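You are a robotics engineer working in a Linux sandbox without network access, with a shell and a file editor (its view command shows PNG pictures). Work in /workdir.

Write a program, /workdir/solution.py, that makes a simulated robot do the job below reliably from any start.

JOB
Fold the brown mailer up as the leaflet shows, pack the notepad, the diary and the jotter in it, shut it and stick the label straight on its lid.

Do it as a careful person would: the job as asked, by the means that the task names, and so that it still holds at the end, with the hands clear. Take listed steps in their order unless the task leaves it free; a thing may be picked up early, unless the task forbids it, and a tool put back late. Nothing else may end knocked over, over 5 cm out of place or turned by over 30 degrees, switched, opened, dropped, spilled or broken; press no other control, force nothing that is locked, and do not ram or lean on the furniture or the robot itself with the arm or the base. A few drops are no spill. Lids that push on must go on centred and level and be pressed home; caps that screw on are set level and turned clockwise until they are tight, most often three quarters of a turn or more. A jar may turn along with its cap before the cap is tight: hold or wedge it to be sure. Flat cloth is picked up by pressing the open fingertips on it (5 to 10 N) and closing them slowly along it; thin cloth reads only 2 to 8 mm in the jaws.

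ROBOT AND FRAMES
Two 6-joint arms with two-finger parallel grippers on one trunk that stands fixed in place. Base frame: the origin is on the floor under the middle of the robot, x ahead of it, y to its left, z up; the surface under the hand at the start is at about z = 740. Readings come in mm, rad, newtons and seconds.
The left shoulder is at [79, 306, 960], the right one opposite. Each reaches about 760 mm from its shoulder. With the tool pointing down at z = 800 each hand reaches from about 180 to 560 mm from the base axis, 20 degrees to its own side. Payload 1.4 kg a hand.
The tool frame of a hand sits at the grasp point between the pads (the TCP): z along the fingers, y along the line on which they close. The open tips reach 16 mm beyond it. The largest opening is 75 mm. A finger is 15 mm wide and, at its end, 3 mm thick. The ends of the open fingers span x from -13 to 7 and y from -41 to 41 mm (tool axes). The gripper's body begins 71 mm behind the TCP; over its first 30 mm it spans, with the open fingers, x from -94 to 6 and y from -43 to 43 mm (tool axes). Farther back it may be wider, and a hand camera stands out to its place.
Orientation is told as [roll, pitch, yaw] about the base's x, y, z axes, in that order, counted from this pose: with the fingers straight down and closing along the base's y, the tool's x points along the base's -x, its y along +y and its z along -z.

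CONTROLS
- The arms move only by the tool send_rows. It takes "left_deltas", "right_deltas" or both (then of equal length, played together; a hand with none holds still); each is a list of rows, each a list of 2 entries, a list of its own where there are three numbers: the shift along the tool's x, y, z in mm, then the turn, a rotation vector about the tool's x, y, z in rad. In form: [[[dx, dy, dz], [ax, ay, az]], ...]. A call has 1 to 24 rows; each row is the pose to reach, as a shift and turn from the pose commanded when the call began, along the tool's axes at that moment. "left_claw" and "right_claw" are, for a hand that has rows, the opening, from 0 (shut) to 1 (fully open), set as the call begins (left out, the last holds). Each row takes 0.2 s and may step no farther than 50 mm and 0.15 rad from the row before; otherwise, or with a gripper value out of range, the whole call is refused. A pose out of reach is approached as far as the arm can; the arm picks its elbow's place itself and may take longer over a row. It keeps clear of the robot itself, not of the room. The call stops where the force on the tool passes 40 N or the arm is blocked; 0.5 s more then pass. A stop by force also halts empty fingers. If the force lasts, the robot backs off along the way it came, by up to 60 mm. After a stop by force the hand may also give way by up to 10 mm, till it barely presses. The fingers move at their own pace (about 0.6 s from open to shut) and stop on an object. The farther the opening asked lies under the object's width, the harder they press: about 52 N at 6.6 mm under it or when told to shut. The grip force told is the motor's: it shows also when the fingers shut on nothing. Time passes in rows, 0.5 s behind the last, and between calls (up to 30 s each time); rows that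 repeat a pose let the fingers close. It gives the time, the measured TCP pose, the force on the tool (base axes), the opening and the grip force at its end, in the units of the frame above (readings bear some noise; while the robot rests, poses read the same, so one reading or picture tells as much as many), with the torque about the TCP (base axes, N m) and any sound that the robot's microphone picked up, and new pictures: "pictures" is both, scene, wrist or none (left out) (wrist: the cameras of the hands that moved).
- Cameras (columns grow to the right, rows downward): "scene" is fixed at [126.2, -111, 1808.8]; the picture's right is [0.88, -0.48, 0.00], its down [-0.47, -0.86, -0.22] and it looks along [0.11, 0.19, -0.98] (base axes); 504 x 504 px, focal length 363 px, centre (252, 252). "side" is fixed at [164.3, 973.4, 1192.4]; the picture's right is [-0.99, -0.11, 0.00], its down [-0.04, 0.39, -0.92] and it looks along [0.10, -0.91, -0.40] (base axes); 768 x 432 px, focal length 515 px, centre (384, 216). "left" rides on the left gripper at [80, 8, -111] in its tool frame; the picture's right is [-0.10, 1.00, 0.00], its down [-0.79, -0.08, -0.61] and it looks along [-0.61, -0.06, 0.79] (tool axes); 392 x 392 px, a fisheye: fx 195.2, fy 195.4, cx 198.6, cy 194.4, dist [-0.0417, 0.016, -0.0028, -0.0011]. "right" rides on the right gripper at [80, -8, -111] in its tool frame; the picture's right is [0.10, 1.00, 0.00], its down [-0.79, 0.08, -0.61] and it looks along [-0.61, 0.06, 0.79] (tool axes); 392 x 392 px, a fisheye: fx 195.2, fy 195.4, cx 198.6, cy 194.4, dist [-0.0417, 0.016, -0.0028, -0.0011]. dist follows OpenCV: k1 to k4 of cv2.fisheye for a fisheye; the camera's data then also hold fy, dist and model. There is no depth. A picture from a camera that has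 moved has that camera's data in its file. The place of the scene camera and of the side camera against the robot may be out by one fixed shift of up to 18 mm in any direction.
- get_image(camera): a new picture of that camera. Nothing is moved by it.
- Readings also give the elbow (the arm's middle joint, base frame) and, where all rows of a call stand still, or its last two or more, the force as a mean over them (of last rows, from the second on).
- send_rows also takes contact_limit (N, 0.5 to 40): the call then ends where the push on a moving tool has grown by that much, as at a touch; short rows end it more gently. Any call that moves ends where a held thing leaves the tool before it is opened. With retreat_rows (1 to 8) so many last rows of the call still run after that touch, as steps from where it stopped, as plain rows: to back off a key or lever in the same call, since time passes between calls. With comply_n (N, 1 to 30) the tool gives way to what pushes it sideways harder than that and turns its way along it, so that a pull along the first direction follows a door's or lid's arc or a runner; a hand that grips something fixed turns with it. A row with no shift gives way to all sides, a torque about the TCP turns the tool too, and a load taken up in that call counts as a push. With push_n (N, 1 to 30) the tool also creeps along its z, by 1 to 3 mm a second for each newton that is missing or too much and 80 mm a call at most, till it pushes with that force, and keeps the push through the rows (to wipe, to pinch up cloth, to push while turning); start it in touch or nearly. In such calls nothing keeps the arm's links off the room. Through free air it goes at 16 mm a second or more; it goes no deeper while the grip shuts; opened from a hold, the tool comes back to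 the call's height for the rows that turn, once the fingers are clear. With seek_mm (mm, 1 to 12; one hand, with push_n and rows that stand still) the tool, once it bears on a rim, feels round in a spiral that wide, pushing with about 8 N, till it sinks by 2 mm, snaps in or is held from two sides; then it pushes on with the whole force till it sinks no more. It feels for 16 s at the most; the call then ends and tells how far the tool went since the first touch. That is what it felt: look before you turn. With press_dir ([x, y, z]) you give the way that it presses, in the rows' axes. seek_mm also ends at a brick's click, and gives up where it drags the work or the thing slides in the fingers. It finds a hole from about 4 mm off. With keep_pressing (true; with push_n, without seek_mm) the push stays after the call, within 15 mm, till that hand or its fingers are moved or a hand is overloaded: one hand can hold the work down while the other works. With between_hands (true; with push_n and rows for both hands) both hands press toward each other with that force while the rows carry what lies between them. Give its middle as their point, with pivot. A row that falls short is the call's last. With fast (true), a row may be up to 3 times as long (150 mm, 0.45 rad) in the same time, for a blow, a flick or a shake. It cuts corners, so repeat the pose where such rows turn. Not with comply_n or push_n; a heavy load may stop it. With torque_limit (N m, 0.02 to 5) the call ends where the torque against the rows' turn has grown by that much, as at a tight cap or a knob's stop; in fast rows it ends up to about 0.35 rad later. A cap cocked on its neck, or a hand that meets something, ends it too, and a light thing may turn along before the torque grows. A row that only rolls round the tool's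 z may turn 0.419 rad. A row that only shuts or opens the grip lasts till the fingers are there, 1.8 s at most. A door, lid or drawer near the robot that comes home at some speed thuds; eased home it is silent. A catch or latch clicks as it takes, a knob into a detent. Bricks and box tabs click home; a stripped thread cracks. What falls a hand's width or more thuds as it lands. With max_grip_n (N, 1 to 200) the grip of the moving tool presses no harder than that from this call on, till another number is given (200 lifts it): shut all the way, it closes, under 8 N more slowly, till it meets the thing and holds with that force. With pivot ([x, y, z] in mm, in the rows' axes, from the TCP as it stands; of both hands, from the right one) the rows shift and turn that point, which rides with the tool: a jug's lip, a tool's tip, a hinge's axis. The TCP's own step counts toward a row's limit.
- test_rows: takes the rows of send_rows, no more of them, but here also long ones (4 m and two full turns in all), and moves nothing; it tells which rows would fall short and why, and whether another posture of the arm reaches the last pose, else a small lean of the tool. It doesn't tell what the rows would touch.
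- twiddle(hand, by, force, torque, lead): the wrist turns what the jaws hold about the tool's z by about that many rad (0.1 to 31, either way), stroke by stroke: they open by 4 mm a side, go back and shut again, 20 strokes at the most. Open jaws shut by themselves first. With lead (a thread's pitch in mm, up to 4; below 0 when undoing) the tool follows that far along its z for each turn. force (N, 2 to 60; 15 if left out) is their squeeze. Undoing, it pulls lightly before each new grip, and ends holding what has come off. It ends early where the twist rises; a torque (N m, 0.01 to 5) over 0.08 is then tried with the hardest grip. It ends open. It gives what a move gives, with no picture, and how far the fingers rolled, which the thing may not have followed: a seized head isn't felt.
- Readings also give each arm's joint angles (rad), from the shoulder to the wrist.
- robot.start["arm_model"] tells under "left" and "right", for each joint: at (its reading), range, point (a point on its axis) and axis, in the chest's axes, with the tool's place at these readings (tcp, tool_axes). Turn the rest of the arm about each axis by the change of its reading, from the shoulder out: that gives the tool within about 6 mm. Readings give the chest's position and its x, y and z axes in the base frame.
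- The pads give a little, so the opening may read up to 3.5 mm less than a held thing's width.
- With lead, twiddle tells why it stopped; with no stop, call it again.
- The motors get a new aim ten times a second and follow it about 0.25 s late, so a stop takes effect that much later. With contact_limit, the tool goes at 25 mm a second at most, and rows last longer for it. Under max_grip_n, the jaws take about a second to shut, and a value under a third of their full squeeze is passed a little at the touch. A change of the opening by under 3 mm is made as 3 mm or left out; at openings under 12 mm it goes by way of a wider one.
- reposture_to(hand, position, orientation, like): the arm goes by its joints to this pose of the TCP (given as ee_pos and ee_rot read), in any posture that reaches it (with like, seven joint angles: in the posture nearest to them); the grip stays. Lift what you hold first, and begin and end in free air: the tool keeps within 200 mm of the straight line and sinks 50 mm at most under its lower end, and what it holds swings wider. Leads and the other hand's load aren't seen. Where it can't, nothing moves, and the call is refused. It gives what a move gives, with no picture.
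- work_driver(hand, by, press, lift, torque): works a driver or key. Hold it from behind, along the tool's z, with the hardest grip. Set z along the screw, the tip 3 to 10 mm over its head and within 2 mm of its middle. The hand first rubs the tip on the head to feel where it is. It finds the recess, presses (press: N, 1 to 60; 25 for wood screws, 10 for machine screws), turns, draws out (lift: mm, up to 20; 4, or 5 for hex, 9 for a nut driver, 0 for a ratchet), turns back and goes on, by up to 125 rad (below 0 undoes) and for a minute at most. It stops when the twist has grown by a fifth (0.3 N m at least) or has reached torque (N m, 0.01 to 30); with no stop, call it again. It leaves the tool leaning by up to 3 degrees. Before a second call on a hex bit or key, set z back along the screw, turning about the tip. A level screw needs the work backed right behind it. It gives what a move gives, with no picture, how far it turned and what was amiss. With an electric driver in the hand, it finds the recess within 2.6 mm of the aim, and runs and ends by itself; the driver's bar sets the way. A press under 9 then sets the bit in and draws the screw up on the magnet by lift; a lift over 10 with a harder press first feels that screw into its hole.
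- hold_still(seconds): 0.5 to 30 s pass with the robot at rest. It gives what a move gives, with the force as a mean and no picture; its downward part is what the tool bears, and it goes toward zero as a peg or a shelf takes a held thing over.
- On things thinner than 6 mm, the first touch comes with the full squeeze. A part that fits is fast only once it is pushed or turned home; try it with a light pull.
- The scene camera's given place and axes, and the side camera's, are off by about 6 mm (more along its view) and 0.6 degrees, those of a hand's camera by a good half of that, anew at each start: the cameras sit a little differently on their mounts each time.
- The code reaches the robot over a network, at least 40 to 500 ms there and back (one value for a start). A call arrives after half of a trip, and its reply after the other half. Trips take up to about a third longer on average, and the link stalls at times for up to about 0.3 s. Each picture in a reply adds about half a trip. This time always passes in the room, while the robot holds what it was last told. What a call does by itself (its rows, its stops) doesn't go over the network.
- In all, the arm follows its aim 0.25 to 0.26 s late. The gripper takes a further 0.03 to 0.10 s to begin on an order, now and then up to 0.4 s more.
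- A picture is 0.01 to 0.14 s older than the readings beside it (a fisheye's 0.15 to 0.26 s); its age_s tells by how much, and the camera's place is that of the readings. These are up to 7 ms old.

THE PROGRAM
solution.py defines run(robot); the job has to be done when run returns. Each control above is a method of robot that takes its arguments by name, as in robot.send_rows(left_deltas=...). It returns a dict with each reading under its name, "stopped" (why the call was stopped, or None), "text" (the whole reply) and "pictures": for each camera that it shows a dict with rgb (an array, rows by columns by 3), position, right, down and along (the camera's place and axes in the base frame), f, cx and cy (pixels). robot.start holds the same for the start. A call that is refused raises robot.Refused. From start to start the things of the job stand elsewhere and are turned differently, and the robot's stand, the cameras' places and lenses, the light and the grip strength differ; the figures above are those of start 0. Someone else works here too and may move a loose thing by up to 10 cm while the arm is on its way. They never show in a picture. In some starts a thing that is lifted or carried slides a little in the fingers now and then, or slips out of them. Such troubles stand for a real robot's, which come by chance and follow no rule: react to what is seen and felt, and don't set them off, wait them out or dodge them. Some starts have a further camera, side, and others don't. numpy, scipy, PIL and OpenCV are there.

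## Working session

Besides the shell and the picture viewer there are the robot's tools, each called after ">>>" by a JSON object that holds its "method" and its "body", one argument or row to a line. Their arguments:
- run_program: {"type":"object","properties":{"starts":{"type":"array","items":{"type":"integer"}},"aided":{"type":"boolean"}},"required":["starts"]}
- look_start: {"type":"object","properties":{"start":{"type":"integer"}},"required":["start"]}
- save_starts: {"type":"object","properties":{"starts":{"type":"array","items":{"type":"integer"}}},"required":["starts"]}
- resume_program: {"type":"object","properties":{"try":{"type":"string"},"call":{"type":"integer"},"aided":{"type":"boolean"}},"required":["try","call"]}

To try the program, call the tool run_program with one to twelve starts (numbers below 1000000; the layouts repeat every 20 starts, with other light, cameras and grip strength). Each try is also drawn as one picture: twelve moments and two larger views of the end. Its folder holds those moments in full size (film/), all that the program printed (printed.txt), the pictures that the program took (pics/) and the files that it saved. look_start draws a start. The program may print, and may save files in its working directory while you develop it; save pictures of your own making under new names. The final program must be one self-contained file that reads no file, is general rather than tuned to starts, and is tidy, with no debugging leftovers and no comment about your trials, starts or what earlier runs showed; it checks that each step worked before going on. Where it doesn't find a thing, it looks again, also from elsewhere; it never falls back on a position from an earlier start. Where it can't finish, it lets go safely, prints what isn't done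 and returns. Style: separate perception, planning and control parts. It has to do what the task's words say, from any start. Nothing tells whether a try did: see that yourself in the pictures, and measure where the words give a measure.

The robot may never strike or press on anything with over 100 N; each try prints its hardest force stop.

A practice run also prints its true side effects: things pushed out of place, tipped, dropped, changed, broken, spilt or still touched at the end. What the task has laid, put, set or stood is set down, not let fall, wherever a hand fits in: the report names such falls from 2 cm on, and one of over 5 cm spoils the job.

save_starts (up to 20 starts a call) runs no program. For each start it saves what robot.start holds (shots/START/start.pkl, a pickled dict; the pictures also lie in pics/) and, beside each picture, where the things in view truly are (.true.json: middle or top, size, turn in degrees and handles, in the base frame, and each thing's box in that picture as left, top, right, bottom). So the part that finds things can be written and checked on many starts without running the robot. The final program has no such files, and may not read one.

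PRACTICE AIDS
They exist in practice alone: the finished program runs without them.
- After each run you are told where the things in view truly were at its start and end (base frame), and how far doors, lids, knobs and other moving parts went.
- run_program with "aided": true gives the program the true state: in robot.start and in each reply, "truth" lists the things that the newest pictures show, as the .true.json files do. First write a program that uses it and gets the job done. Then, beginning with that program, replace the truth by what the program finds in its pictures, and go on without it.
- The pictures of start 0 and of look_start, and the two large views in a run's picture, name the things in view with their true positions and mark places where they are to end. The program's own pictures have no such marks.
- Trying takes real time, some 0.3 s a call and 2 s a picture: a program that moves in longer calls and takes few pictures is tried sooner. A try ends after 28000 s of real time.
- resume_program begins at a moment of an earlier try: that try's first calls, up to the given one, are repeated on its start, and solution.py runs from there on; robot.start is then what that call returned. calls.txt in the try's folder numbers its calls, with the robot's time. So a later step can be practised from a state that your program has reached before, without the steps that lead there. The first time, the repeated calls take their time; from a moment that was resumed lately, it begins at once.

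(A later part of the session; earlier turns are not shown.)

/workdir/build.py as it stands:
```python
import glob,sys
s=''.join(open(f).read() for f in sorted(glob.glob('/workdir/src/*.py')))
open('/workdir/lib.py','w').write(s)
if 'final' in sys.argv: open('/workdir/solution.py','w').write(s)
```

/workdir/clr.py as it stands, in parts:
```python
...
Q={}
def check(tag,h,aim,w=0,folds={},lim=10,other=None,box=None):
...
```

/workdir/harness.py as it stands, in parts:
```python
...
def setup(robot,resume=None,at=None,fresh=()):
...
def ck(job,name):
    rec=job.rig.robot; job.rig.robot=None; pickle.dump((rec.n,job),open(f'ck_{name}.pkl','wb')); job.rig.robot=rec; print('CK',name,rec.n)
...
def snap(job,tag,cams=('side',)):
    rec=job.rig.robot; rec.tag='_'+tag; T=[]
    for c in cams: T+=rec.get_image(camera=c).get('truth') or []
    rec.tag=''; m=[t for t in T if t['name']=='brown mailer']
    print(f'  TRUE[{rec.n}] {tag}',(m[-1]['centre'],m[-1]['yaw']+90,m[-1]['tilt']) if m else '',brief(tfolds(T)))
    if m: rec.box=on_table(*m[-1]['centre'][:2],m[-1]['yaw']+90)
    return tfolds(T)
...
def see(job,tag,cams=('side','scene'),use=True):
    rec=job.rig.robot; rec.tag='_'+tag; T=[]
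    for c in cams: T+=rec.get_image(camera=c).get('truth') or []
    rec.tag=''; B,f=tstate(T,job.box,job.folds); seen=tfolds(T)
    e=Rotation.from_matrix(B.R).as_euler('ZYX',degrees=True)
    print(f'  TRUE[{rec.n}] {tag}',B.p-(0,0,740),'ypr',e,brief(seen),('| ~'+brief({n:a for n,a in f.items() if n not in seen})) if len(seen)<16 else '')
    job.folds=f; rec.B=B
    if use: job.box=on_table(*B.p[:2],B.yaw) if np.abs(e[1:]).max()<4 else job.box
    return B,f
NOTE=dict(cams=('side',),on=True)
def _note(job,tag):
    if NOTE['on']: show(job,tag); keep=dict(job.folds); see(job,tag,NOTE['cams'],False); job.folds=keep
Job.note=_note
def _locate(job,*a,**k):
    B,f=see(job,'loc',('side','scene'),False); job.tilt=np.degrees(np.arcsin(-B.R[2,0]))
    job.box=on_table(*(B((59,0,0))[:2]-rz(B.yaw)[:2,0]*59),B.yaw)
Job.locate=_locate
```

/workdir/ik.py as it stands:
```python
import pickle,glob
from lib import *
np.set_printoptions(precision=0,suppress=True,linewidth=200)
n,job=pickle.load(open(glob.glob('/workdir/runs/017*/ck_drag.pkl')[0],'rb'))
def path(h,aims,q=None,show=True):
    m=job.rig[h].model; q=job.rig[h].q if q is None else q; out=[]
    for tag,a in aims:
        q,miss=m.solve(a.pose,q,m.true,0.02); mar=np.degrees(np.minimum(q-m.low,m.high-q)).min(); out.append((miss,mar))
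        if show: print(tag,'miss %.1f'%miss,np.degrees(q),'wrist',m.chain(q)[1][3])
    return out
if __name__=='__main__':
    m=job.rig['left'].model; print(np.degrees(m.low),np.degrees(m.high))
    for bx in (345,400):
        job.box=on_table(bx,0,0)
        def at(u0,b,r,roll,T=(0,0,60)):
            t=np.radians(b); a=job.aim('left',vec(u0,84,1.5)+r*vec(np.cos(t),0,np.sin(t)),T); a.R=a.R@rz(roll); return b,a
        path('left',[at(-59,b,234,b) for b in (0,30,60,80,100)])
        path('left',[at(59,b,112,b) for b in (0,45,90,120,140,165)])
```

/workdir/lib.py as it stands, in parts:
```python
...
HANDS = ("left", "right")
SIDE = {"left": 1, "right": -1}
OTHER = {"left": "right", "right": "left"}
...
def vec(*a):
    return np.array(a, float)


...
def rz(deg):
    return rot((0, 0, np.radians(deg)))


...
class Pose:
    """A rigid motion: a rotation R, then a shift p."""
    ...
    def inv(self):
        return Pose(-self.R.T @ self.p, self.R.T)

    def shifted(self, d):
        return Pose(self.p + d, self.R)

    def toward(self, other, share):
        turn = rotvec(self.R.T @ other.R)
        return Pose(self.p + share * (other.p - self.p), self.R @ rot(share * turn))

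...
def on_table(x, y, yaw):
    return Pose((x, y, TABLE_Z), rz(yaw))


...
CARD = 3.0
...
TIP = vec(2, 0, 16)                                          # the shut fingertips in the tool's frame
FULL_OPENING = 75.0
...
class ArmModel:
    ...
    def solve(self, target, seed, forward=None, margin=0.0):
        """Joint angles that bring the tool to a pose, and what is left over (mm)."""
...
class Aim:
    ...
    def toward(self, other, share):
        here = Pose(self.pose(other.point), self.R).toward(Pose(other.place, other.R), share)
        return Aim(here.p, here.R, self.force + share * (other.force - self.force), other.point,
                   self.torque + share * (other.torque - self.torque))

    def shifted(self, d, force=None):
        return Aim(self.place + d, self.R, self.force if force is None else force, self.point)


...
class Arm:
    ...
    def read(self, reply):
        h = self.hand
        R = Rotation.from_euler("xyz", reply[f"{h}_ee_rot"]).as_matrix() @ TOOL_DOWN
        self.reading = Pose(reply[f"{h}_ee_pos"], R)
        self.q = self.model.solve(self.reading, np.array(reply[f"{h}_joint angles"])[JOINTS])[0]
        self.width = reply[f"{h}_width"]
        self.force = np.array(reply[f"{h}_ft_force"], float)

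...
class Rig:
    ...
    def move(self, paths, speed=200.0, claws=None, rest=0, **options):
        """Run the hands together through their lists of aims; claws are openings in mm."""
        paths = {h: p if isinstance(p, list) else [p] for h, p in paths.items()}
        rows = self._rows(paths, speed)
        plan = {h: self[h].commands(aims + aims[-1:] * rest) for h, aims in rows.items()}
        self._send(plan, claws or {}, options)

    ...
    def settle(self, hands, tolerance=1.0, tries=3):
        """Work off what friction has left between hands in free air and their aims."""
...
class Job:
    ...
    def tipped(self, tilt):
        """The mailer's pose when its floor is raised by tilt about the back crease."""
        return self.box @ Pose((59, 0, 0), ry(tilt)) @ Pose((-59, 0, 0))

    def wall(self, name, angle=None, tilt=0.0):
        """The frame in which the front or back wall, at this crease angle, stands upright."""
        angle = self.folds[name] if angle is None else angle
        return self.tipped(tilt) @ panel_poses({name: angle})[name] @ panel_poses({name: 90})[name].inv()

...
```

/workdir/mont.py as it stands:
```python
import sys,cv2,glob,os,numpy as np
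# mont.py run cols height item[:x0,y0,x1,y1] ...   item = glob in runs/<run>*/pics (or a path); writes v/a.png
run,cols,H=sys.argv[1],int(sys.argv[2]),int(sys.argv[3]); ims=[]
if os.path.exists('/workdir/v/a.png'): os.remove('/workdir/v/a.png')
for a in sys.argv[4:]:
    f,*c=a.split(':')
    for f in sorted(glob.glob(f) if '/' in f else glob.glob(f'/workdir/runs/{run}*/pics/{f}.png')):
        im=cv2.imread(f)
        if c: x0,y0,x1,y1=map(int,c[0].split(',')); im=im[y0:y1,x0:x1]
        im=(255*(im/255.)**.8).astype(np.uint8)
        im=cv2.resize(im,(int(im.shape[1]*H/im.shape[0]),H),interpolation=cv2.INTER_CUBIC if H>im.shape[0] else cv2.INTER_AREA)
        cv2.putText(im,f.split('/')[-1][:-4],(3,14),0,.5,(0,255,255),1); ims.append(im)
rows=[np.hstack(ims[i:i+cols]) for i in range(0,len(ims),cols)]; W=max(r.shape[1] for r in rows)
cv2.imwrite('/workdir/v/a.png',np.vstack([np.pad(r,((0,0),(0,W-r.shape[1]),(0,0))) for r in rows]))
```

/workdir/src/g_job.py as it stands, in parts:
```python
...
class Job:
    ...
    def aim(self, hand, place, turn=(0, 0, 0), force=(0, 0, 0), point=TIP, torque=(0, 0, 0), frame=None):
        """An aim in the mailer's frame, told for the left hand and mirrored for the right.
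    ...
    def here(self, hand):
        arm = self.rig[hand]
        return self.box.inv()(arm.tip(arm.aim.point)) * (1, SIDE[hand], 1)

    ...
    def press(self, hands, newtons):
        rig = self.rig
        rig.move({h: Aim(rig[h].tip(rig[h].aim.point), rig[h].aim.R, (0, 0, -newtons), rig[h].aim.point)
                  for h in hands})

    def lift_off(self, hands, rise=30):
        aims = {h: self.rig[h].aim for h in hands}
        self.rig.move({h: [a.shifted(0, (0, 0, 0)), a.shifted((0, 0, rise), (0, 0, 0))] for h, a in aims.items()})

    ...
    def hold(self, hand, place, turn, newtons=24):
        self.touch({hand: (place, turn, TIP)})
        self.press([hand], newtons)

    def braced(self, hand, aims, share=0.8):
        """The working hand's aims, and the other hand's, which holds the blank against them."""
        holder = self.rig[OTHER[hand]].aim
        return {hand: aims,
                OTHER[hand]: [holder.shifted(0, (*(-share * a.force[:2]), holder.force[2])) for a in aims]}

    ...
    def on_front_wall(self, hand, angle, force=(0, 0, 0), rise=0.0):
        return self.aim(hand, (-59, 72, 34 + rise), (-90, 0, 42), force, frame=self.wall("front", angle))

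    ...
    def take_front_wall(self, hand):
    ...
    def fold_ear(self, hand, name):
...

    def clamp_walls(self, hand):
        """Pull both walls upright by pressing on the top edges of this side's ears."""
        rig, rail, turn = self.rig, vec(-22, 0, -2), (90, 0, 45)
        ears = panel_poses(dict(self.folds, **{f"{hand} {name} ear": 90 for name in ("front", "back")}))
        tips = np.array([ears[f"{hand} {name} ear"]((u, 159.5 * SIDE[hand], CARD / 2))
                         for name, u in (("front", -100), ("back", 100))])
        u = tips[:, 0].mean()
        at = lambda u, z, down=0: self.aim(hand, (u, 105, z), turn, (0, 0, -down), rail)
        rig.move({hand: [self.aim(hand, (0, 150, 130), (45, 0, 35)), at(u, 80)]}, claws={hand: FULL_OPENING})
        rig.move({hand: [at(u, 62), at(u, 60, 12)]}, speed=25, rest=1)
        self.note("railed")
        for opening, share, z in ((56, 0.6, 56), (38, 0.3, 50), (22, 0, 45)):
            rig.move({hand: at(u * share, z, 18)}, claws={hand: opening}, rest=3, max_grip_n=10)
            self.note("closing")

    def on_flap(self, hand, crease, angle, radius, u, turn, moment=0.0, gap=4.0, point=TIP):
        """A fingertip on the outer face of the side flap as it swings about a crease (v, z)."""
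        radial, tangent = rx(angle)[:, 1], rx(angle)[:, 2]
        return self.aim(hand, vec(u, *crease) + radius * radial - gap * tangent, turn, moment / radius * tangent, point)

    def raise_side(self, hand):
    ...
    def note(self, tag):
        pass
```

>>> {"method": "resume_program", "body": {
  "try": "runs/041_start15",
  "call": 123,
  "aided": true
}}

```text
start 15: the program ran to its end; ended at 210 s after 15 calls; force stops 0; side effects: order box front is still touched; order label is still touched; picture: runs/042_start15/film.png
truly, at the start (base frame, mm): brown mailer middle [322.0, -11.0, 741.0], turned -82.0 degrees; notepad middle [342.0, 322.0, 748.0], turned -13.0 degrees; brown mailer inside top [326.0, -10.0, 743.0], turned -82.0 degrees; diary middle [472.0, 390.0, 748.0], turned 6.0 degrees; jotter middle [472.0, 270.0, 748.0], turned -127.0 degrees; label middle [506.0, -268.0, 815.0], turned -88.0 degrees; brown mailer front wall middle [235.0, -23.0, 741.0], turned to 0.0 degrees (shut 90.0, open 0.0); brown mailer left inner wall middle [295.0, 189.0, 741.0], turned to 0.0 degrees (shut 90.0, open 0.0); brown mailer right front ear middle [254.0, -153.0, 741.0], turned to -0.0 degrees (shut 90.0, open 0.0); brown mailer right outer wall middle [341.0, -147.0, 741.0], turned to 0.0 degrees (shut 90.0, open 0.0); brown mailer left wall top middle [299.0, 157.0, 741.0], turned to 0.0 degrees (shut 90.0, open 0.0); brown mailer left back ear middle [390.0, 131.0, 741.0], turned to 0.0 degrees (shut 90.0, open 0.0); brown mailer left front ear middle [219.0, 107.0, 741.0], turned to -0.0 degrees (shut 90.0, open 0.0); brown mailer back wall middle [410.0, 1.0, 741.0], turned to -0.0 degrees (shut 90.0, open 0.0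); brown mailer left outer wall middle [304.0, 125.0, 741.0], turned to 0.0 degrees (shut 90.0, open 0.0); brown mailer right wall top middle [345.0, -179.0, 741.0], turned to 0.0 degrees (shut 90.0, open 0.0)
truly, at the end (base frame, mm): brown mailer middle [367.0, 14.0, 741.0], turned -89.0 degrees; notepad middle [342.0, 322.0, 748.0], turned -13.0 degrees; brown mailer inside top [371.0, 14.0, 743.0], turned -89.0 degrees; diary middle [472.0, 390.0, 748.0], turned 6.0 degrees; jotter middle [474.0, 273.0, 748.0], turned -127.0 degrees; label middle [506.0, -268.0, 818.0], turned -88.0 degrees; brown mailer left front ear middle [332.0, 120.0, 769.0], turned to 87.0 degrees (shut 90.0, open 0.0); brown mailer right lid wing middle [488.0, -103.0, 841.0], turned to 0.2 degrees (shut 90.0, open 0.0); brown mailer right back ear middle [442.0, -116.0, 765.0], turned to 0.2 degrees (shut 90.0, open 0.0); brown mailer front wall middle [307.0, 13.0, 770.0], turned to 89.5 degrees (shut 90.0, open 0.0); brown mailer left outer wall middle [365.0, 151.0, 742.0], turned to 0.3 degrees (shut 90.0, open 0.0); brown mailer left wall top middle [364.0, 184.0, 742.0], turned to -0.0 degrees (shut 90.0, open 0.0); brown mailer left back ear middle [417.0, 126.0, 778.0], turned to 75.7 degrees (shut 90.0, open 0.0); brown mailer right wall top middle [369.0, -156.0, 742.0], turned to -0.3 degrees (shut 90.0, open 0.0); brown mailer right inner wall middle [369.0, -188.0, 742.0], turned to 0.3 degrees (shut 90.0, open 0.0); brown mailer right outer wall middle [368.0, -123.0, 742.0], turned to 0.4 degrees (shut 90.0, open 0.0)
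truly, parts that move: brown mailer front wall turns from 90 (shut) to 0 (open) degrees: 0 at the start, 0 to 121.6 on the way, 89.5 at the end; brown mailer left inner wall turns from 90 (shut) to 0 (open) degrees: 0 at the start, -0.1 to 0 on the way, -0.1 at the end; brown mailer right front ear turns from 90 (shut) to 0 (open) degrees: -0 at the start, -0 to 165.6 on the way, 87.3 at the end; brown mailer right outer wall turns from 90 (shut) to 0 (open) degrees: 0 at the start, 0 to 0.4 on the way, 0.4 at the end; brown mailer left wall top turns from 90 (shut) to 0 (open) degrees: 0 at the start, 0 to 0 on the way, -0 at the end; brown mailer left back ear turns from 90 (shut) to 0 (open) degrees: 0 at the start, 0 to 145.9 on the way, 75.7 at the end; brown mailer left front ear turns from 90 (shut) to 0 (open) degrees: -0 at the start, -0 to 164.1 on the way, 87 at the end; brown mailer back wall turns from 90 (shut) to 0 (open) degrees: -0 at the start, -0 to 58.7 on the way, 58.3 at the end
```

```bash
cd /workdir && cat runs/042*/log.txt; python3 mont.py 042 5 300 'p*_side:220,150,520,400' 'p*_right'
```

```text
resumed at 129 off 0.0
 [124] beside l [-52.8  74.8  30.3] e[ 6.2  2.8 -3.7] r1 F[-1.7  0.1  8.9] w3 | r [ 104.6 -185.6   79.7] e[ 5.3 -5.6 44.8] r2 F[-7.6 -4.6 19.4] w0
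  TRUE[126] beside [366.6  14.    0.5] ypr [0.8 0.  0.1] front=89 Lbe=76 Lfe=87 | ~back=59 Lw=13 Rfe=1
 [127] start l [-52.7  74.8  30.2] e[ 6.3  2.8 -3.8] r1 F[-1.2 -1.6  8.7] w3 | r [ 113.5 -182.4   73.2] e[ 14.3 -38.4  48.4] r7 F[ -4.1 -14.7  26. ] w0
  TRUE[129] start [366.6  14.    0.6] ypr [0.8 0.1 0. ] front=89 Lbe=76 Lfe=87 | ~back=59 Lw=13 Rfe=1
 [130] s0 l [-52.8  74.7  30.2] e[ 6.2  2.7 -3.8] r1 F[-0.9  0.8 10.7] w3 | r [ 111.4 -181.5   68.9] e[ 32.2 -37.5  44. ] r8 F[ -0.7 -13.1  21.1] w0
  TRUE[132] s0 [366.6  14.    0.3] ypr [ 0.8 -0.   0. ] front=89 Lbe=76 Lfe=87 | ~back=59 Lw=13 Rfe=1
 [133] s1 l [-52.7  74.8  30.2] e[ 6.3  2.8 -3.8] r1 F[-0.2 -0.6  9.9] w3 | r [ 107.4 -173.7   69.5] e[ 40.4 -30.5  37.2] r9 F[  1.  -10.9  16.9] w0
  TRUE[135] s1 [366.6  14.    0.3] ypr [ 0.8 -0.   0. ] front=89 Lbe=76 Lfe=87 | ~back=59 Lw=13 Rfe=1
 [136] s2 l [-52.8  74.7  30.3] e[ 6.2  2.7 -3.7] r1 F[-1.2  0.7 10.9] w3 | r [  96.4 -153.5   71.1] e[ 42.9 -18.5  30.5] r11 F[ 4.1 -8.3 11.9] w0
  TRUE[138] s2 [366.6  13.9   0.4] ypr [ 0.7 -0.  -0. ] front=90 Lbe=76 Lfe=87 | ~back=58 Lw=13 Rfe=1
```

View /workdir/v/a.png

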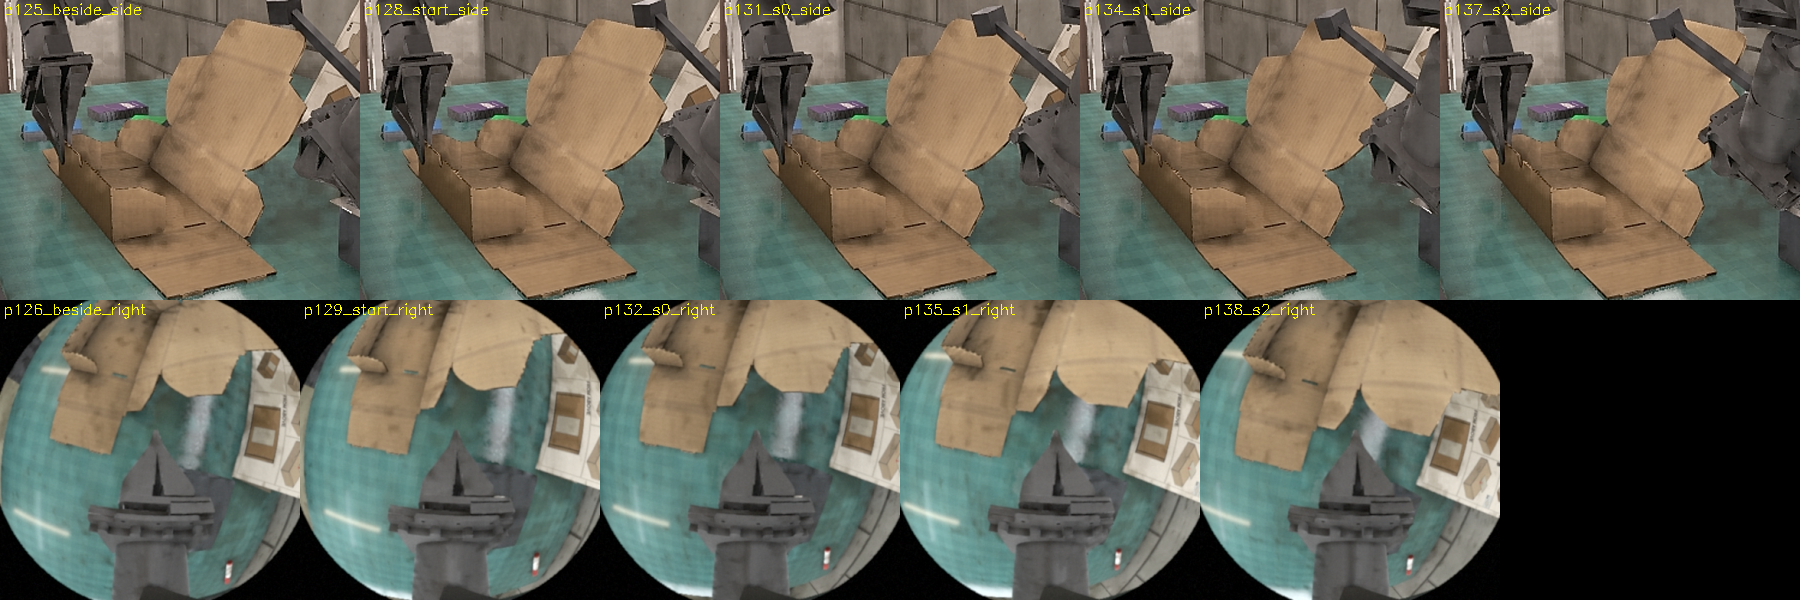

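```bash
cd /workdir
python3 - <<'EOF'
s=open('/workdir/src/g_job.py').read()
i=s.index('        rig.move({hand: [self.aim(hand, (0, 150, 130), (45'); j=s.index('    def on_flap(')
new='''        rig.move({hand: [self.aim(hand, (0, 150, 130), (45, 0, 35)), at(u, 76)]}, claws={hand: FULL_OPENING})
        rig.settle([hand])
        rig.move({hand: [at(u, 62), at(u, 60, 26)]}, speed=25, rest=1)
        self.note("railed")
        for opening, z in ((66, 58), (57, 56), (48, 53), (39, 50), (30, 47), (22, 45)):
            rig.move({hand: at(u * opening / FULL_OPENING, z, 26)}, claws={hand: opening}, rest=1, max_grip_n=7)
            self.note("closing")

'''
open('/workdir/src/g_job.py','w').write(s[:i]+new+s[j:])
EOF
python3 build.py; cat > solution.py <<'EOF'
import sys
sys.path.insert(0,'/workdir')
from harness import *
@guard
def run(robot):
    job,rec=setup(robot,('041','lears')); rig=job.rig
    A=job.aim; here=job.here; L,R='left','right'
    NOTE['on']=False
    job.take_front_wall(L); job.locate()
    job.box=on_table(372,105,0); rig.move({L:[rig[L].aim.shifted((0,0,2),(0,0,0)),job.on_front_wall(L,90,rise=2),job.on_front_wall(L,90,(0,0,-8))]},speed=80,rest=1); job.locate()
    job.fold_ear(R,'front'); job.fold_ear(R,'back'); job.locate(); ck(job,'rears')
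    NOTE['on']=True
    job.raise_side(R); ck(job,'raised')
    rig.move(job.braced(R,[job.on_flap(R,(108.2,1.5),a,100,-8,(0,15,40)) for a in (70,50,35)]))
    rig.move({R:A(R,(-10,230,110),(0,15,40))})
    rig.move({L:job.on_front_wall(L,90)},claws={L:40},rest=3)
    rig.move({L:[job.on_front_wall(L,80,rise=15),job.on_front_wall(L,75,rise=60)]},speed=60); job.locate(); ck(job,'free')
    NOTE['cams']=('side',)
    job.clamp_walls(L); ck(job,'clamped'); snap(job,'end',('left','right'))
EOF
```

```text
(no output)
```

>>> {"method": "resume_program", "body": {
  "try": "runs/041_start15",
  "call": 108,
  "aided": true
}}

```text
start 15: the program ran to its end; ended at 249 s after 52 calls; force stops 0; side effects: order box is still touched; order box front is still touched; order box left front ear is still touched; order box left inner is still touched; picture: runs/043_start15/film.png
truly, at the start (base frame, mm): brown mailer middle [322.0, -11.0, 741.0], turned -82.0 degrees; notepad middle [342.0, 322.0, 748.0], turned -13.0 degrees; brown mailer inside top [326.0, -10.0, 743.0], turned -82.0 degrees; diary middle [472.0, 390.0, 748.0], turned 6.0 degrees; jotter middle [472.0, 270.0, 748.0], turned -127.0 degrees; label middle [506.0, -268.0, 815.0], turned -88.0 degrees; brown mailer front wall middle [235.0, -23.0, 741.0], turned to 0.0 degrees (shut 90.0, open 0.0); brown mailer left inner wall middle [295.0, 189.0, 741.0], turned to 0.0 degrees (shut 90.0, open 0.0); brown mailer right front ear middle [254.0, -153.0, 741.0], turned to -0.0 degrees (shut 90.0, open 0.0); brown mailer right outer wall middle [341.0, -147.0, 741.0], turned to 0.0 degrees (shut 90.0, open 0.0); brown mailer left wall top middle [299.0, 157.0, 741.0], turned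 to 0.0 degrees (shut 90.0, open 0.0); brown mailer left back ear middle [390.0, 131.0, 741.0], turned to 0.0 degrees (shut 90.0, open 0.0); brown mailer left front ear middle [219.0, 107.0, 741.0], turned to -0.0 degrees (shut 90.0, open 0.0); brown mailer back wall middle [410.0, 1.0, 741.0], turned to -0.0 degrees (shut 90.0, open 0.0); brown mailer left outer wall middle [304.0, 125.0, 741.0], turned to 0.0 degrees (shut 90.0, open 0.0); brown mailer right wall top middle [345.0, -179.0, 741.0], turned to 0.0 degrees (shut 90.0, open 0.0)
truly, at the end (base frame, mm): brown mailer middle [417.0, 130.0, 742.0], turned -83.0 degrees; notepad middle [354.0, 377.0, 748.0], turned 6.0 degrees; brown mailer inside top [421.0, 130.0, 743.0], turned -83.0 degrees; diary middle [472.0, 390.0, 748.0], turned 6.0 degrees; jotter middle [508.0, 298.0, 748.0], turned -154.0 degrees; label middle [506.0, -268.0, 815.0], turned -88.0 degrees; brown mailer left front ear middle [337.0, 236.0, 777.0], turned to 67.1 degrees (shut 90.0, open 0.0); brown mailer left outer wall middle [399.0, 266.0, 741.0], turned to -0.1 degrees (shut 90.0, open 0.0); brown mailer front wall middle [336.0, 120.0, 759.0], turned to 37.8 degrees (shut 90.0, open 0.0); brown mailer left wall top middle [395.0, 298.0, 742.0], turned to 5.1 degrees (shut 90.0, open 0.0); brown mailer left back ear middle [450.0, 247.0, 777.0], turned to 75.3 degrees (shut 90.0, open 0.0); brown mailer left inner wall middle [391.0, 329.0, 750.0], turned to 11.9 degrees (shut 90.0, open 0.0); brown mailer right inner wall middle [440.0, -51.0, 799.0], turned to 1.2 degrees (shut 90.0, open 0.0); brown mailer right wall top middle [437.0, -26.0, 779.0], turned to 1.1 degrees (shut 90.0, open 0.0); brown mailer back wall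 middle [488.0, 139.0, 768.0], turned to 65.0 degrees (shut 90.0, open 0.0); brown mailer right front ear middle [366.0, 16.0, 779.0], turned to 87.3 degrees (shut 90.0, open 0.0)
truly, parts that move: brown mailer front wall turns from 90 (shut) to 0 (open) degrees: 0 at the start, 0 to 121.6 on the way, 37.8 at the end; brown mailer left inner wall turns from 90 (shut) to 0 (open) degrees: 0 at the start, -0.1 to 12.6 on the way, 11.9 at the end; brown mailer right front ear turns from 90 (shut) to 0 (open) degrees: -0 at the start, -0 to 166.3 on the way, 87.3 at the end; brown mailer right outer wall turns from 90 (shut) to 0 (open) degrees: 0 at the start, 0 to 82.4 on the way, 38.6 at the end; brown mailer left wall top turns from 90 (shut) to 0 (open) degrees: 0 at the start, 0 to 7.1 on the way, 5.1 at the end; brown mailer left back ear turns from 90 (shut) to 0 (open) degrees: 0 at the start, 0 to 145.9 on the way, 75.3 at the end; brown mailer left front ear turns from 90 (shut) to 0 (open) degrees: -0 at the start, -0 to 164.1 on the way, 67.1 at the end; brown mailer back wall turns from 90 (shut) to 0 (open) degrees: -0 at the start, -0 to 65.2 on the way, 65 at the end
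```

```bash
cd /workdir && cat runs/043*/log.txt; python3 mont.py 043 4 260 'p*[gd]_side:120,100,500,400' 'p*_right' 'p*_left'
```

```text
resumed at 108 off 0.4
  TRUE[116] loc [383.7 -21.1   0.6] ypr [1.2 0.  0. ] front=89 Lbe=76 Lfe=87 Rfe=1 | ~back=58 Lw=13
  TRUE[119] loc [366.2 104.3   0.3] ypr [-0.5  0.1  0.1] back=59 front=89 Lbe=76 Lfe=87 Rfe=1 | ~Lw=13 Ro=1
  TRUE[127] loc [366.3 104.3   0.6] ypr [-0.6  0.1  0. ] front=89 Lbe=76 Lfe=87 Rbe=74 | ~back=56 Lw=13 Rfe=1
CK rears 127
 [128] lifted l [-52.   72.4  59.8] e[2.  0.2 1.8] r1 F[ 0.3  0.5 -2.5] w3 | r [ -29.6 -246.2    6.2] e[-4.6 -0.2 -1.8] r1 F[-0.9  0.3  2.3] w0
  TRUE[129] lifted [366.3 104.7  15.1] ypr [-0.3 13.9 -0.1] front=75 Lbe=76 Lfe=87 Rfe=88 | ~back=56 Lw=13 Rbe=74
 [131] under l [-56.7  76.4  30.5] e[-2.6  4.3 -3.5] r1 F[-0.   1.   9.2] w3 | r [ -28.  -215.7    3. ] e[-3.  -3.7 -4. ] r1 F[ 1.7 -2.6  1.8] w0
  TRUE[132] under [364.3 109.1   0.3] ypr [ 0.1 -0.1  0. ] front=90 Lbe=76 Lfe=87 Li=2 Lo=5 Lt=2 Rfe=87 Ri=3 Ro=5 Rt=3 | ~back=57 Lw=13 Rbe=74
 [133] raised l [-56.2  75.2  31. ] e[-2.1  3.  -3. ] r1 F[-0.   2.5  9.8] w3 | r [  -8.3 -108.1  106.4] e[-0.3  7.6  5.1] r2 F[-0.3 -2.2 -3.7] w0
  TRUE[134] raised [367.  110.1   0.4] ypr [ 1.5 -0.1  0. ] front=90 Lbe=76 Lfe=87 Lo=5 Lt=2 Rbe=85 Rfe=89 Ri=7 Ro=82 Rt=7 | ~back=57 Lw=13
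CK raised 134
  TRUE[140] loc [368.3 111.    1.2] ypr [0.5 0.1 0.3] front=63 Lbe=76 Lfe=80 Lo=4 Lt=3 Rbe=74 Rfe=87 Ri=1 Ro=39 Rt=1 | ~back=57 Lw=13
CK free 140
 [145] railed l [-40.3 118.   20.6] e[-43.7  13.  -39.4] r12 F[-4.8 -0.7 15.5] w74 | r [ -14.7 -237.7  111.6] e[ 1.7 -1.2  1.6] r1 F[-0.7  1.  -1.4] w0
  TRUE[146] railed [410.  125.1   0.6] ypr [ 7.4 -0.  -0.1] back=65 front=34 Lbe=75 Lfe=66 Li=13 Lt=5 Rfe=87 Ri=1 Rt=1 | ~Lw=13 Rbe=74 Ro=37
 [147] closing l [-30.  125.3  12.4] e[-33.   20.3 -45.6] r13 F[-4.  -1.6 12. ] w67 | r [ -14.6 -237.8  111.7] e[ 1.8 -1.3  1.7] r1 F[ 0.5  0.3 -1.4] w0
  TRUE[148] closing [415.7 129.8   0.4] ypr [ 7.1 -0.  -0.1] back=65 front=36 Lbe=75 Lfe=68 Li=10 Lt=7 Rfe=87 Ri=1 Rt=1 | ~Lw=13 Rbe=74 Ro=37
 [149] closing l [-29.4 125.2  11.8] e[-32.   20.2 -44.2] r13 F[-5.1 -0.8 13.5] w64 | r [ -14.6 -237.8  111.7] e[ 1.8 -1.3  1.7] r1 F[ 0.   0.6 -2.4] w0
  TRUE[150] closing [416.8 130.    0.6] ypr [7.4 0.  0. ] back=65 front=38 Lbe=75 Lfe=68 Li=10 Lt=7 Rfe=87 Ri=1 Rt=1 | ~Lw=13 Rbe=74 Ro=37
 [151] closing l [-29.5 125.1  11.6] e[-31.7  20.1 -41.4] r13 F[-5.4 -1.2 17.4] w64 | r [ -14.6 -237.8  111.8] e[ 1.8 -1.3  1.8] r1 F[ 1.   0.3 -1.3] w0
  TRUE[152] closing [416.8 130.    0.6] ypr [ 7.4  0.  -0. ] back=65 front=38 Lbe=75 Lfe=67 Li=10 Lt=7 Rfe=87 Ri=1 Rt=1 | ~Lw=13 Rbe=74 Ro=37
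 [153] closing l [-29.5 125.1  11.5] e[-31.2  20.1 -38.5] r13 F[-5.7 -1.6 18.9] w64 | r [ -14.5 -237.8  111.9] e[ 1.9 -1.3  1.9] r1 F[ 0.8  1.2 -1.2] w0
  TRUE[154] closing [416.9 130.    0.7] ypr [ 7.4  0.  -0.1] back=65 front=38 Lbe=75 Lfe=67 Li=10 Lt=6 Rfe=87 Ri=1 Rt=1 | ~Lw=13 Rbe=74 Ro=37
 [155] closing l [-29.3 125.2  11.4] e[-30.7  20.2 -35.6] r12 F[-7.6 -0.2 21.9] w64 | r [ -14.5 -237.7  111.9] e[ 1.9 -1.2  1.9] r1 F[ 0.7 -1.1 -1.2] w0
  TRUE[156] closing [416.9 130.    0.7] ypr [ 7.4  0.  -0.1] back=65 front=38 Lbe=75 Lfe=67 Li=12 Lt=5 Rfe=87 Ri=1 Rt=1 | ~Lw=13 Rbe=74 Ro=37
 [157] closing l [-29.3 125.2  11.3] e[-30.3  20.2 -33.7] r12 F[-6.3 -1.1 22.5] w64 | r [ -14.4 -237.7  112. ] e[ 2.  -1.2  2. ] r1 F[ 0.2  1.7 -1.5] w0
  TRUE[158] closing [416.9 130.    0.6] ypr [ 7.4 -0.1 -0.1] back=65 front=38 Lbe=75 Lfe=67 Li=12 Lt=5 Rfe=87 Ri=1 Rt=1 | ~Lw=13 Rbe=74 Ro=37
CK clamped 158
  TRUE[160] end ([417.0, 130.0, 742.0], 7.0, 0) back=65 front=38 Lbe=75 Lfe=67 Li=12 Lt=5 Rfe=87 Ri=1 Rt=1
```

View /workdir/v/a.png

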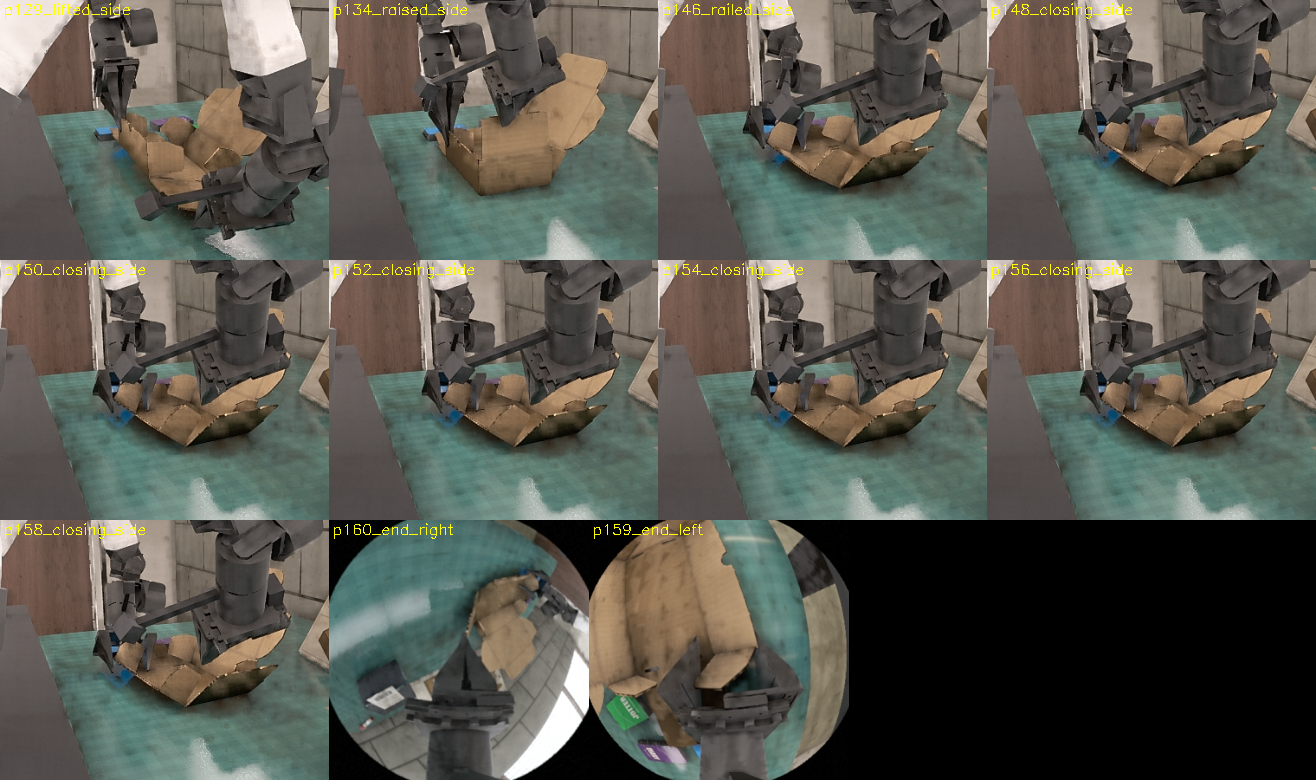

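```bash
cd /workdir
cat > t18.py <<'EOF'
from clr import *
A=job.aim; L,R='left','right'
for bx,by in ((250,0),(290,0),(270,100)):
  print('=====',bx,by)
  job.box=on_table(bx,by,0); lay=job.box@Pose((60.5,0,0)); B=job.tipped(90).shifted((0,0,1.5))
  f=dict(front=90,back=90); f.update({f'{h} {e} ear':88 for h in HANDS for e in ('front','back')})
  Q.clear()
  for tilt,a in ((30,70),(60,50),(75,42)):
    check(f'tip{tilt}',L,A(L,(-59,72,34),(-90,0,42),frame=job.wall('front',a,tilt)),3,dict(f,front=a,back=max(58,tilt)),box=job.tipped(tilt),lim=-9)
  oH=check('H',L,A(L,(35,60,121),(-90,5,35),point=TIP-(0,37.5,0),frame=lay),75,f,box=B,lim=6)
  for a,t in ((-8,(70,20,0)),(30,(55,15,10)),(60,(30,5,18)),(90,(5,-10,22))):
    b=np.radians(a); p=vec(0,108,80)+100*vec(np.sin(b),np.cos(b),0)+4*vec(-np.cos(b),np.sin(b),0)
    check(f'o{a}',R,A(R,p,t,frame=lay),0,dict(f,**{'right outer':max(a,0)}),other=oH,box=B,lim=6)
  f['right outer']=90
  for a,r,t in ((0,42,(5,-12,22)),(45,42,(10,-20,15)),(90,40,(15,-25,5)),(130,38,(10,-25,0))):
    b=np.radians(90+a); p=vec(58,108,55)+r*vec(np.sin(b),np.cos(b),0)+3*vec(-np.cos(b),np.sin(b),0)
    check(f't{a}',R,A(R,p,t,point=TIP-(0,22,0),frame=lay),44,dict(f,**{'right top':min(a,90),'right inner':max(a-90,0)}),other=oH,box=B,lim=6)
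  check(f'end',R,A(R,(32,105,50),(0,-25,0),frame=lay),10,dict(f,**{'right top':90,'right inner':90}),other=oH,box=B,lim=4)
EOF
python3 t18.py
```

```text
===== 250 0
tip30 l  J3:30 
tip60 l  J5:41 
tip75 l  J4:30 
H l  J4:58 
o-8 r  J3:25 
o30 r  J3:44 f+/Ri:-1 f-/Ri:5
o60 r  J4:47 f+/Ri:0
o90 r  J4:23 f+/Ri:1
t0 r  J4:25 f+/Ri:0
t45 r  J4:11 f+/Ri:2
t90 r  J4:3 f+/Ri:5 f-/Ro:1 f-/Rt:2
t130 r  J4:5 f+/front:3 f+/Ri:1
end r  J4:6 f+/front:2 f+/Rfe:4 f+/Rt:-0 f+/Ri:-0 f-/Rfe:2 f-/Ro:0 f-/Rt:0
===== 290 0
tip30 l  J3:38 
tip60 l  J4:40 
tip75 l  J4:24 
H l  J4:54 
o-8 r  J3:33 
o30 r  J3:54 f+/Ri:-1 f-/Ri:5
o60 r  J4:42 f+/Ri:0
o90 r  J4:13 f+/Ri:1
t0 r  J4:16 f+/Ri:0
t45 r MISS 26 J4:1 
t90 r MISS 104 J4:1 
t130 r MISS 40 J4:1 f-/Ro:-0 f-/Rt:-0
end r MISS 36 J4:1 f-/Ro:-1 f-/Rt:-1 f-/Ri:-1
===== 270 100
tip30 l  J3:31 
tip60 l  J4:24 
tip75 l  J4:12 
H l  J6:45 
o-8 r  J6:14 
o30 r  J6:38 f+/Ri:-1 f-/Ri:5
o60 r  J4:45 f+/Ri:0
o90 r  J4:16 f+/Ri:1
t0 r  J4:20 f+/Ri:0
t45 r MISS 57 J4:3 f+/Ri:0
t90 r MISS 60 J3:1 
t130 r MISS 67 J3:1 
end r MISS 63 J3:1 
```

```bash
cd /workdir && cat > t19.py <<'EOF'
from clr import *
A=job.aim; R='right'; m=job.rig[R].model
for yaw in (0,-15):
 for y in (-200,-105,0,100):
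  row=[]
  for tau in (15,20,25,30):
    best=0
    for x in range(240,460,5):
        job.box=on_table(x,y,yaw); q,miss=m.solve(A(R,(0,0,35),(0,-tau,0)).pose,m.at,m.true,.02)
        if miss<1 and np.degrees(np.minimum(q-m.low,m.high-q)).min()>5: best=x
    row.append(best)
  print(yaw,y,row)
EOF
python3 t19.py
```

```text
0 -200 [440, 410, 380, 345]
0 -105 [415, 385, 355, 325]
0 0 [360, 330, 305, 275]
0 100 [275, 250, 0, 0]
-15 -200 [450, 420, 395, 365]
-15 -105 [430, 405, 380, 355]
-15 0 [390, 365, 345, 320]
-15 100 [315, 300, 280, 265]
```

```bash
cd /workdir
python3 - <<'EOF'
s=open('/workdir/src/g_job.py').read()
i=s.index('    def clamp_walls'); j=s.index('    def on_flap(')
new='''    def lay_on_back(self, hand, goal):
        """Roll the mailer over its back crease until the lid lies on the table, and drag it to the goal."""
        rig = self.rig
        grip = self.here(hand)

        def held(tilt, angle, rise=0.0, force=(0, 0, 0)):
            return self.aim(hand, (-59, grip[1], grip[2] + rise), (-90, 0, 42), force, frame=self.wall("front", angle, tilt))

        rig.move({hand: [held(tilt, angle) for tilt, angle in ((0, 90), (15, 72), (35, 60), (58, 52))]}, speed=100)
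        start, aims = self.box, []
        for share in (0.5, 1.0):
            self.box = start.toward(goal, share)
            aims.append(held(58, 52).shifted((0, 0, 4)))
        rig.move({hand: aims + [held(58, 52)]}, speed=100, rest=1)
        self.note("laid")
        rig.grip(hand, 30, 4)
        rig.move({hand: [held(58, 52, 50), held(58, 52, 50).shifted(self.box.R @ (30, 90 * SIDE[hand], 0))]})

    @property
    def lying(self):
        """The frame of the mailer on its back: its origin is on the table under the upright floor."""
        return self.box @ Pose((59 + CARD / 2, 0, 0))

    def square_up(self, hand):
        """Push the floor upright and the front wall level, and keep pressing on it."""
        rig, anchor, turn = self.rig, OTHER[hand], (-90, 10, 35)

        def on_top(tilt, angle, gap=0.0, force=(0, 0, 0)):
            place = self.box.inv()(self.wall("front", angle, tilt)((-62 - gap, 0, 38))) + (0, 45, CARD / 2)
            return self.aim(hand, place, turn, force)

        first = on_top(self.tilt, self.folds["front"], 18)
        rig.move({anchor: self.aim(anchor, (175, 125, 50), (0, 10, 20)), hand: [first.shifted((0, 0, 40)), first]},
                 claws={hand: 0, anchor: 0})
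        self.hold(anchor, (175, 125, CARD), (0, 10, 20), 14)
        self.note("anchored")
        rig.move({hand: [on_top(self.tilt, self.folds["front"], 0), on_top(70, 72, 0, (1, 0, -2)),
                         on_top(80, 82, 0, (1, 0, -4)), on_top(90, 91, 0, (0, 0, -9))]}, speed=60, rest=1)
        self.note("square")
        self.press([hand], 22)
        self.lift_off([anchor], 60)
        self.note("pressed")

    def swing_side(self, hand):
        """Swing the side flap of the lying mailer forward."""
        rig, lying = self.rig, self.lying

        def behind(angle, turn, moment, gap=4.0):
            radial, tangent = rz(-angle)[:, 1], rz(-angle)[:, 0]
            return self.aim(hand, vec(0, 108.2, 80) + 100 * radial - gap * tangent, turn, moment / 100 * tangent,
                            frame=lying)

        first = behind(0, (70, 20, 0), 0, 20)
        rig.move({hand: [self.aim(hand, (60, 230, 170), (30, 10, 10), frame=lying), first.shifted((0, 0, 80)), first]})
        rig.move(self.braced(hand, [behind(*step) for step in (
            (0, (70, 20, 0), 0), (15, (65, 18, 5), 150), (35, (52, 15, 10), 200), (60, (30, 5, 18), 220),
            (88, (5, -5, 22), 250))]), speed=100, rest=1)
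        self.note("swung")

'''
open('/workdir/src/g_job.py','w').write(s[:i]+new+s[j:])
s=open('/workdir/harness.py').read()
s=s[:s.index('def _locate')]+'''def _locate(job,*a,**k):
    B,f=see(job,'loc',('side','scene'),False); v=B.R[:,1]; yaw=np.degrees(np.arctan2(-v[0],v[1]))
    u=rz(-yaw)@B.R[:,0]; job.tilt=np.degrees(np.arctan2(-u[2],u[0]))
    job.box=on_table(*(B((59,0,1.5))[:2]-rz(yaw)[:2,0]*(59+1.5*np.sin(np.radians(job.tilt)))),yaw)
    if abs(job.tilt)>4: print('     box',job.box.p[:2],round(yaw,1),'tilt',round(job.tilt,1))
Job.locate=_locate
'''
s=s.replace("e=Rotation.from_matrix(B.R).as_euler('ZYX',degrees=True)","e=Rotation.from_matrix(B.R).as_euler('ZXY',degrees=True)[[0,2,1]]")
s=s.replace("keep=dict(job.folds); see(job,tag,NOTE['cams'],False); job.folds=keep","keep=dict(job.folds); job.folds=getattr(job,'tf',keep); job.tf=see(job,tag,NOTE['cams'],False)[1]; job.folds=keep")
s=s.replace("""B,f=see(job,'loc',('side','scene'),False); v=""","""job.folds=getattr(job,'tf',job.folds); B,f=see(job,'loc',('side','scene'),False); job.tf=dict(f); v=""")
open('/workdir/harness.py','w').write(s)
EOF
python3 build.py; cat > solution.py <<'EOF'
import sys
sys.path.insert(0,'/workdir')
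from harness import *
@guard
def run(robot):
    job,rec=setup(robot,('043','rears')); rig=job.rig
    A=job.aim; here=job.here; L,R='left','right'; job.folds['right front ear']=87
    rig.move({R:A(R,(-60,240,200),(0,0,20))})
    job.lay_on_back(L,on_table(270,60,0)); job.locate(); ck(job,'laid')
    job.square_up(R); job.locate(); ck(job,'square')
    NOTE['cams']=('side','left')
    job.swing_side(L); ck(job,'swung')
    near=TIP-(0,22,0)
    def F(a,t,m,r=42):
        radial,tangent=rz(-90-a)[:,1],rz(-90-a)[:,0]
        return A(L,vec(58,108.2,45)+r*radial-3*tangent,t,m/r*tangent,near,frame=job.lying)
    rig.move(job.braced(L,[F(0,(5,-5,22),120)]),claws={L:44},rest=1)
    rig.move(job.braced(L,[F(20,(8,-5,20),200),F(45,(10,-8,15),220)]),speed=60,rest=1); job.note('t45')
    rig.move(job.braced(L,[F(70,(12,-10,8),240),F(90,(15,-12,5),260)]),speed=60,rest=1); job.note('t90'); ck(job,'t90')
    rig.move(job.braced(L,[F(110,(12,-16,3),260,40),F(130,(10,-20,0),260,40)]),speed=60,rest=1); job.note('t130'); ck(job,'t130')
EOF
```

```text
(no output)
```

>>> {"method": "resume_program", "body": {
  "try": "runs/043_start15",
  "call": 127,
  "aided": true
}}

```text
start 15: the program ran to its end; ended at 255 s after 34 calls; force stops 0; side effects: order box front is still touched; order box left inner is still touched; picture: runs/044_start15/film.png
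truly, at the start (base frame, mm): brown mailer middle [322.0, -11.0, 741.0], turned -82.0 degrees; notepad middle [342.0, 322.0, 748.0], turned -13.0 degrees; brown mailer inside top [326.0, -10.0, 743.0], turned -82.0 degrees; diary middle [472.0, 390.0, 748.0], turned 6.0 degrees; jotter middle [472.0, 270.0, 748.0], turned -127.0 degrees; label middle [506.0, -268.0, 815.0], turned -88.0 degrees; brown mailer front wall middle [235.0, -23.0, 741.0], turned to 0.0 degrees (shut 90.0, open 0.0); brown mailer left inner wall middle [295.0, 189.0, 741.0], turned to 0.0 degrees (shut 90.0, open 0.0); brown mailer right front ear middle [254.0, -153.0, 741.0], turned to -0.0 degrees (shut 90.0, open 0.0); brown mailer right outer wall middle [341.0, -147.0, 741.0], turned to 0.0 degrees (shut 90.0, open 0.0); brown mailer left wall top middle [299.0, 157.0, 741.0], turned to 0.0 degrees (shut 90.0, open 0.0); brown mailer left back ear middle [390.0, 131.0, 741.0], turned to 0.0 degrees (shut 90.0, open 0.0); brown mailer left front ear middle [219.0, 107.0, 741.0], turned to -0.0 degrees (shut 90.0, open 0.0); brown mailer back wall middle [410.0, 1.0, 741.0], turned to -0.0 degrees (shut 90.0, open 0.0); brown mailer left outer wall middle [304.0, 125.0, 741.0], turned to 0.0 degrees (shut 90.0, open 0.0); brown mailer right wall top middle [345.0, -179.0, 741.0], turned to 0.0 degrees (shut 90.0, open 0.0)
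truly, at the end (base frame, mm): brown mailer middle [316.0, 59.0, 801.0], turned -82.0 degrees; notepad middle [337.0, 365.0, 748.0], turned -1.0 degrees; brown mailer inside top [317.0, 59.0, 797.0], turned -82.0 degrees; diary middle [472.0, 390.0, 748.0], turned 6.0 degrees; jotter middle [481.0, 290.0, 748.0], turned -143.0 degrees; label middle [506.0, -268.0, 815.0], turned -88.0 degrees; brown mailer left outer wall middle [330.0, 170.0, 801.0], turned to 89.9 degrees (shut 90.0, open 0.0); brown mailer left front ear middle [329.0, 167.0, 833.0], turned to 89.6 degrees (shut 90.0, open 0.0); brown mailer front wall middle [346.0, 63.0, 859.0], turned to 91.5 degrees (shut 90.0, open 0.0); brown mailer right front ear middle [358.0, -42.0, 832.0], turned to 87.4 degrees (shut 90.0, open 0.0); brown mailer left lid wing middle [414.0, 192.0, 745.0], turned to 6.4 degrees (shut 90.0, open 0.0); brown mailer right outer wall middle [331.0, -77.0, 800.0], turned to -7.7 degrees (shut 90.0, open 0.0); brown mailer back wall middle [343.0, 63.0, 742.0], turned to 91.3 degrees (shut 90.0, open 0.0); brown mailer right back ear middle [357.0, -49.0, 766.0], turned to 73.4 degrees (shut 90.0, open 0.0); brown mailer lid middle [429.0, 75.0, 742.0], turned to -0.0 degrees (shut 90.0, open 0.0); brown mailer right wall top middle [331.0, -110.0, 800.0], turned to -0.3 degrees (shut 90.0, open 0.0)
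truly, parts that move: brown mailer front wall turns from 90 (shut) to 0 (open) degrees: 0 at the start, 0 to 92.3 on the way, 91.5 at the end; brown mailer left inner wall turns from 90 (shut) to 0 (open) degrees: 0 at the start, -0.1 to 67 on the way, 67 at the end; brown mailer right front ear turns from 90 (shut) to 0 (open) degrees: -0 at the start, -0 to 166.3 on the way, 87.4 at the end; brown mailer right outer wall turns from 90 (shut) to 0 (open) degrees: 0 at the start, -7.7 to 0.5 on the way, -7.7 at the end; brown mailer left wall top turns from 90 (shut) to 0 (open) degrees: 0 at the start, -2.4 to 58.2 on the way, 58.2 at the end; brown mailer left back ear turns from 90 (shut) to 0 (open) degrees: 0 at the start, 0 to 90 on the way, 89.6 at the end; brown mailer left front ear turns from 90 (shut) to 0 (open) degrees: -0 at the start, -0 to 89.9 on the way, 89.6 at the end; brown mailer back wall turns from 90 (shut) to 0 (open) degrees: -0 at the start, -0 to 91.3 on the way, 91.3 at the end
```

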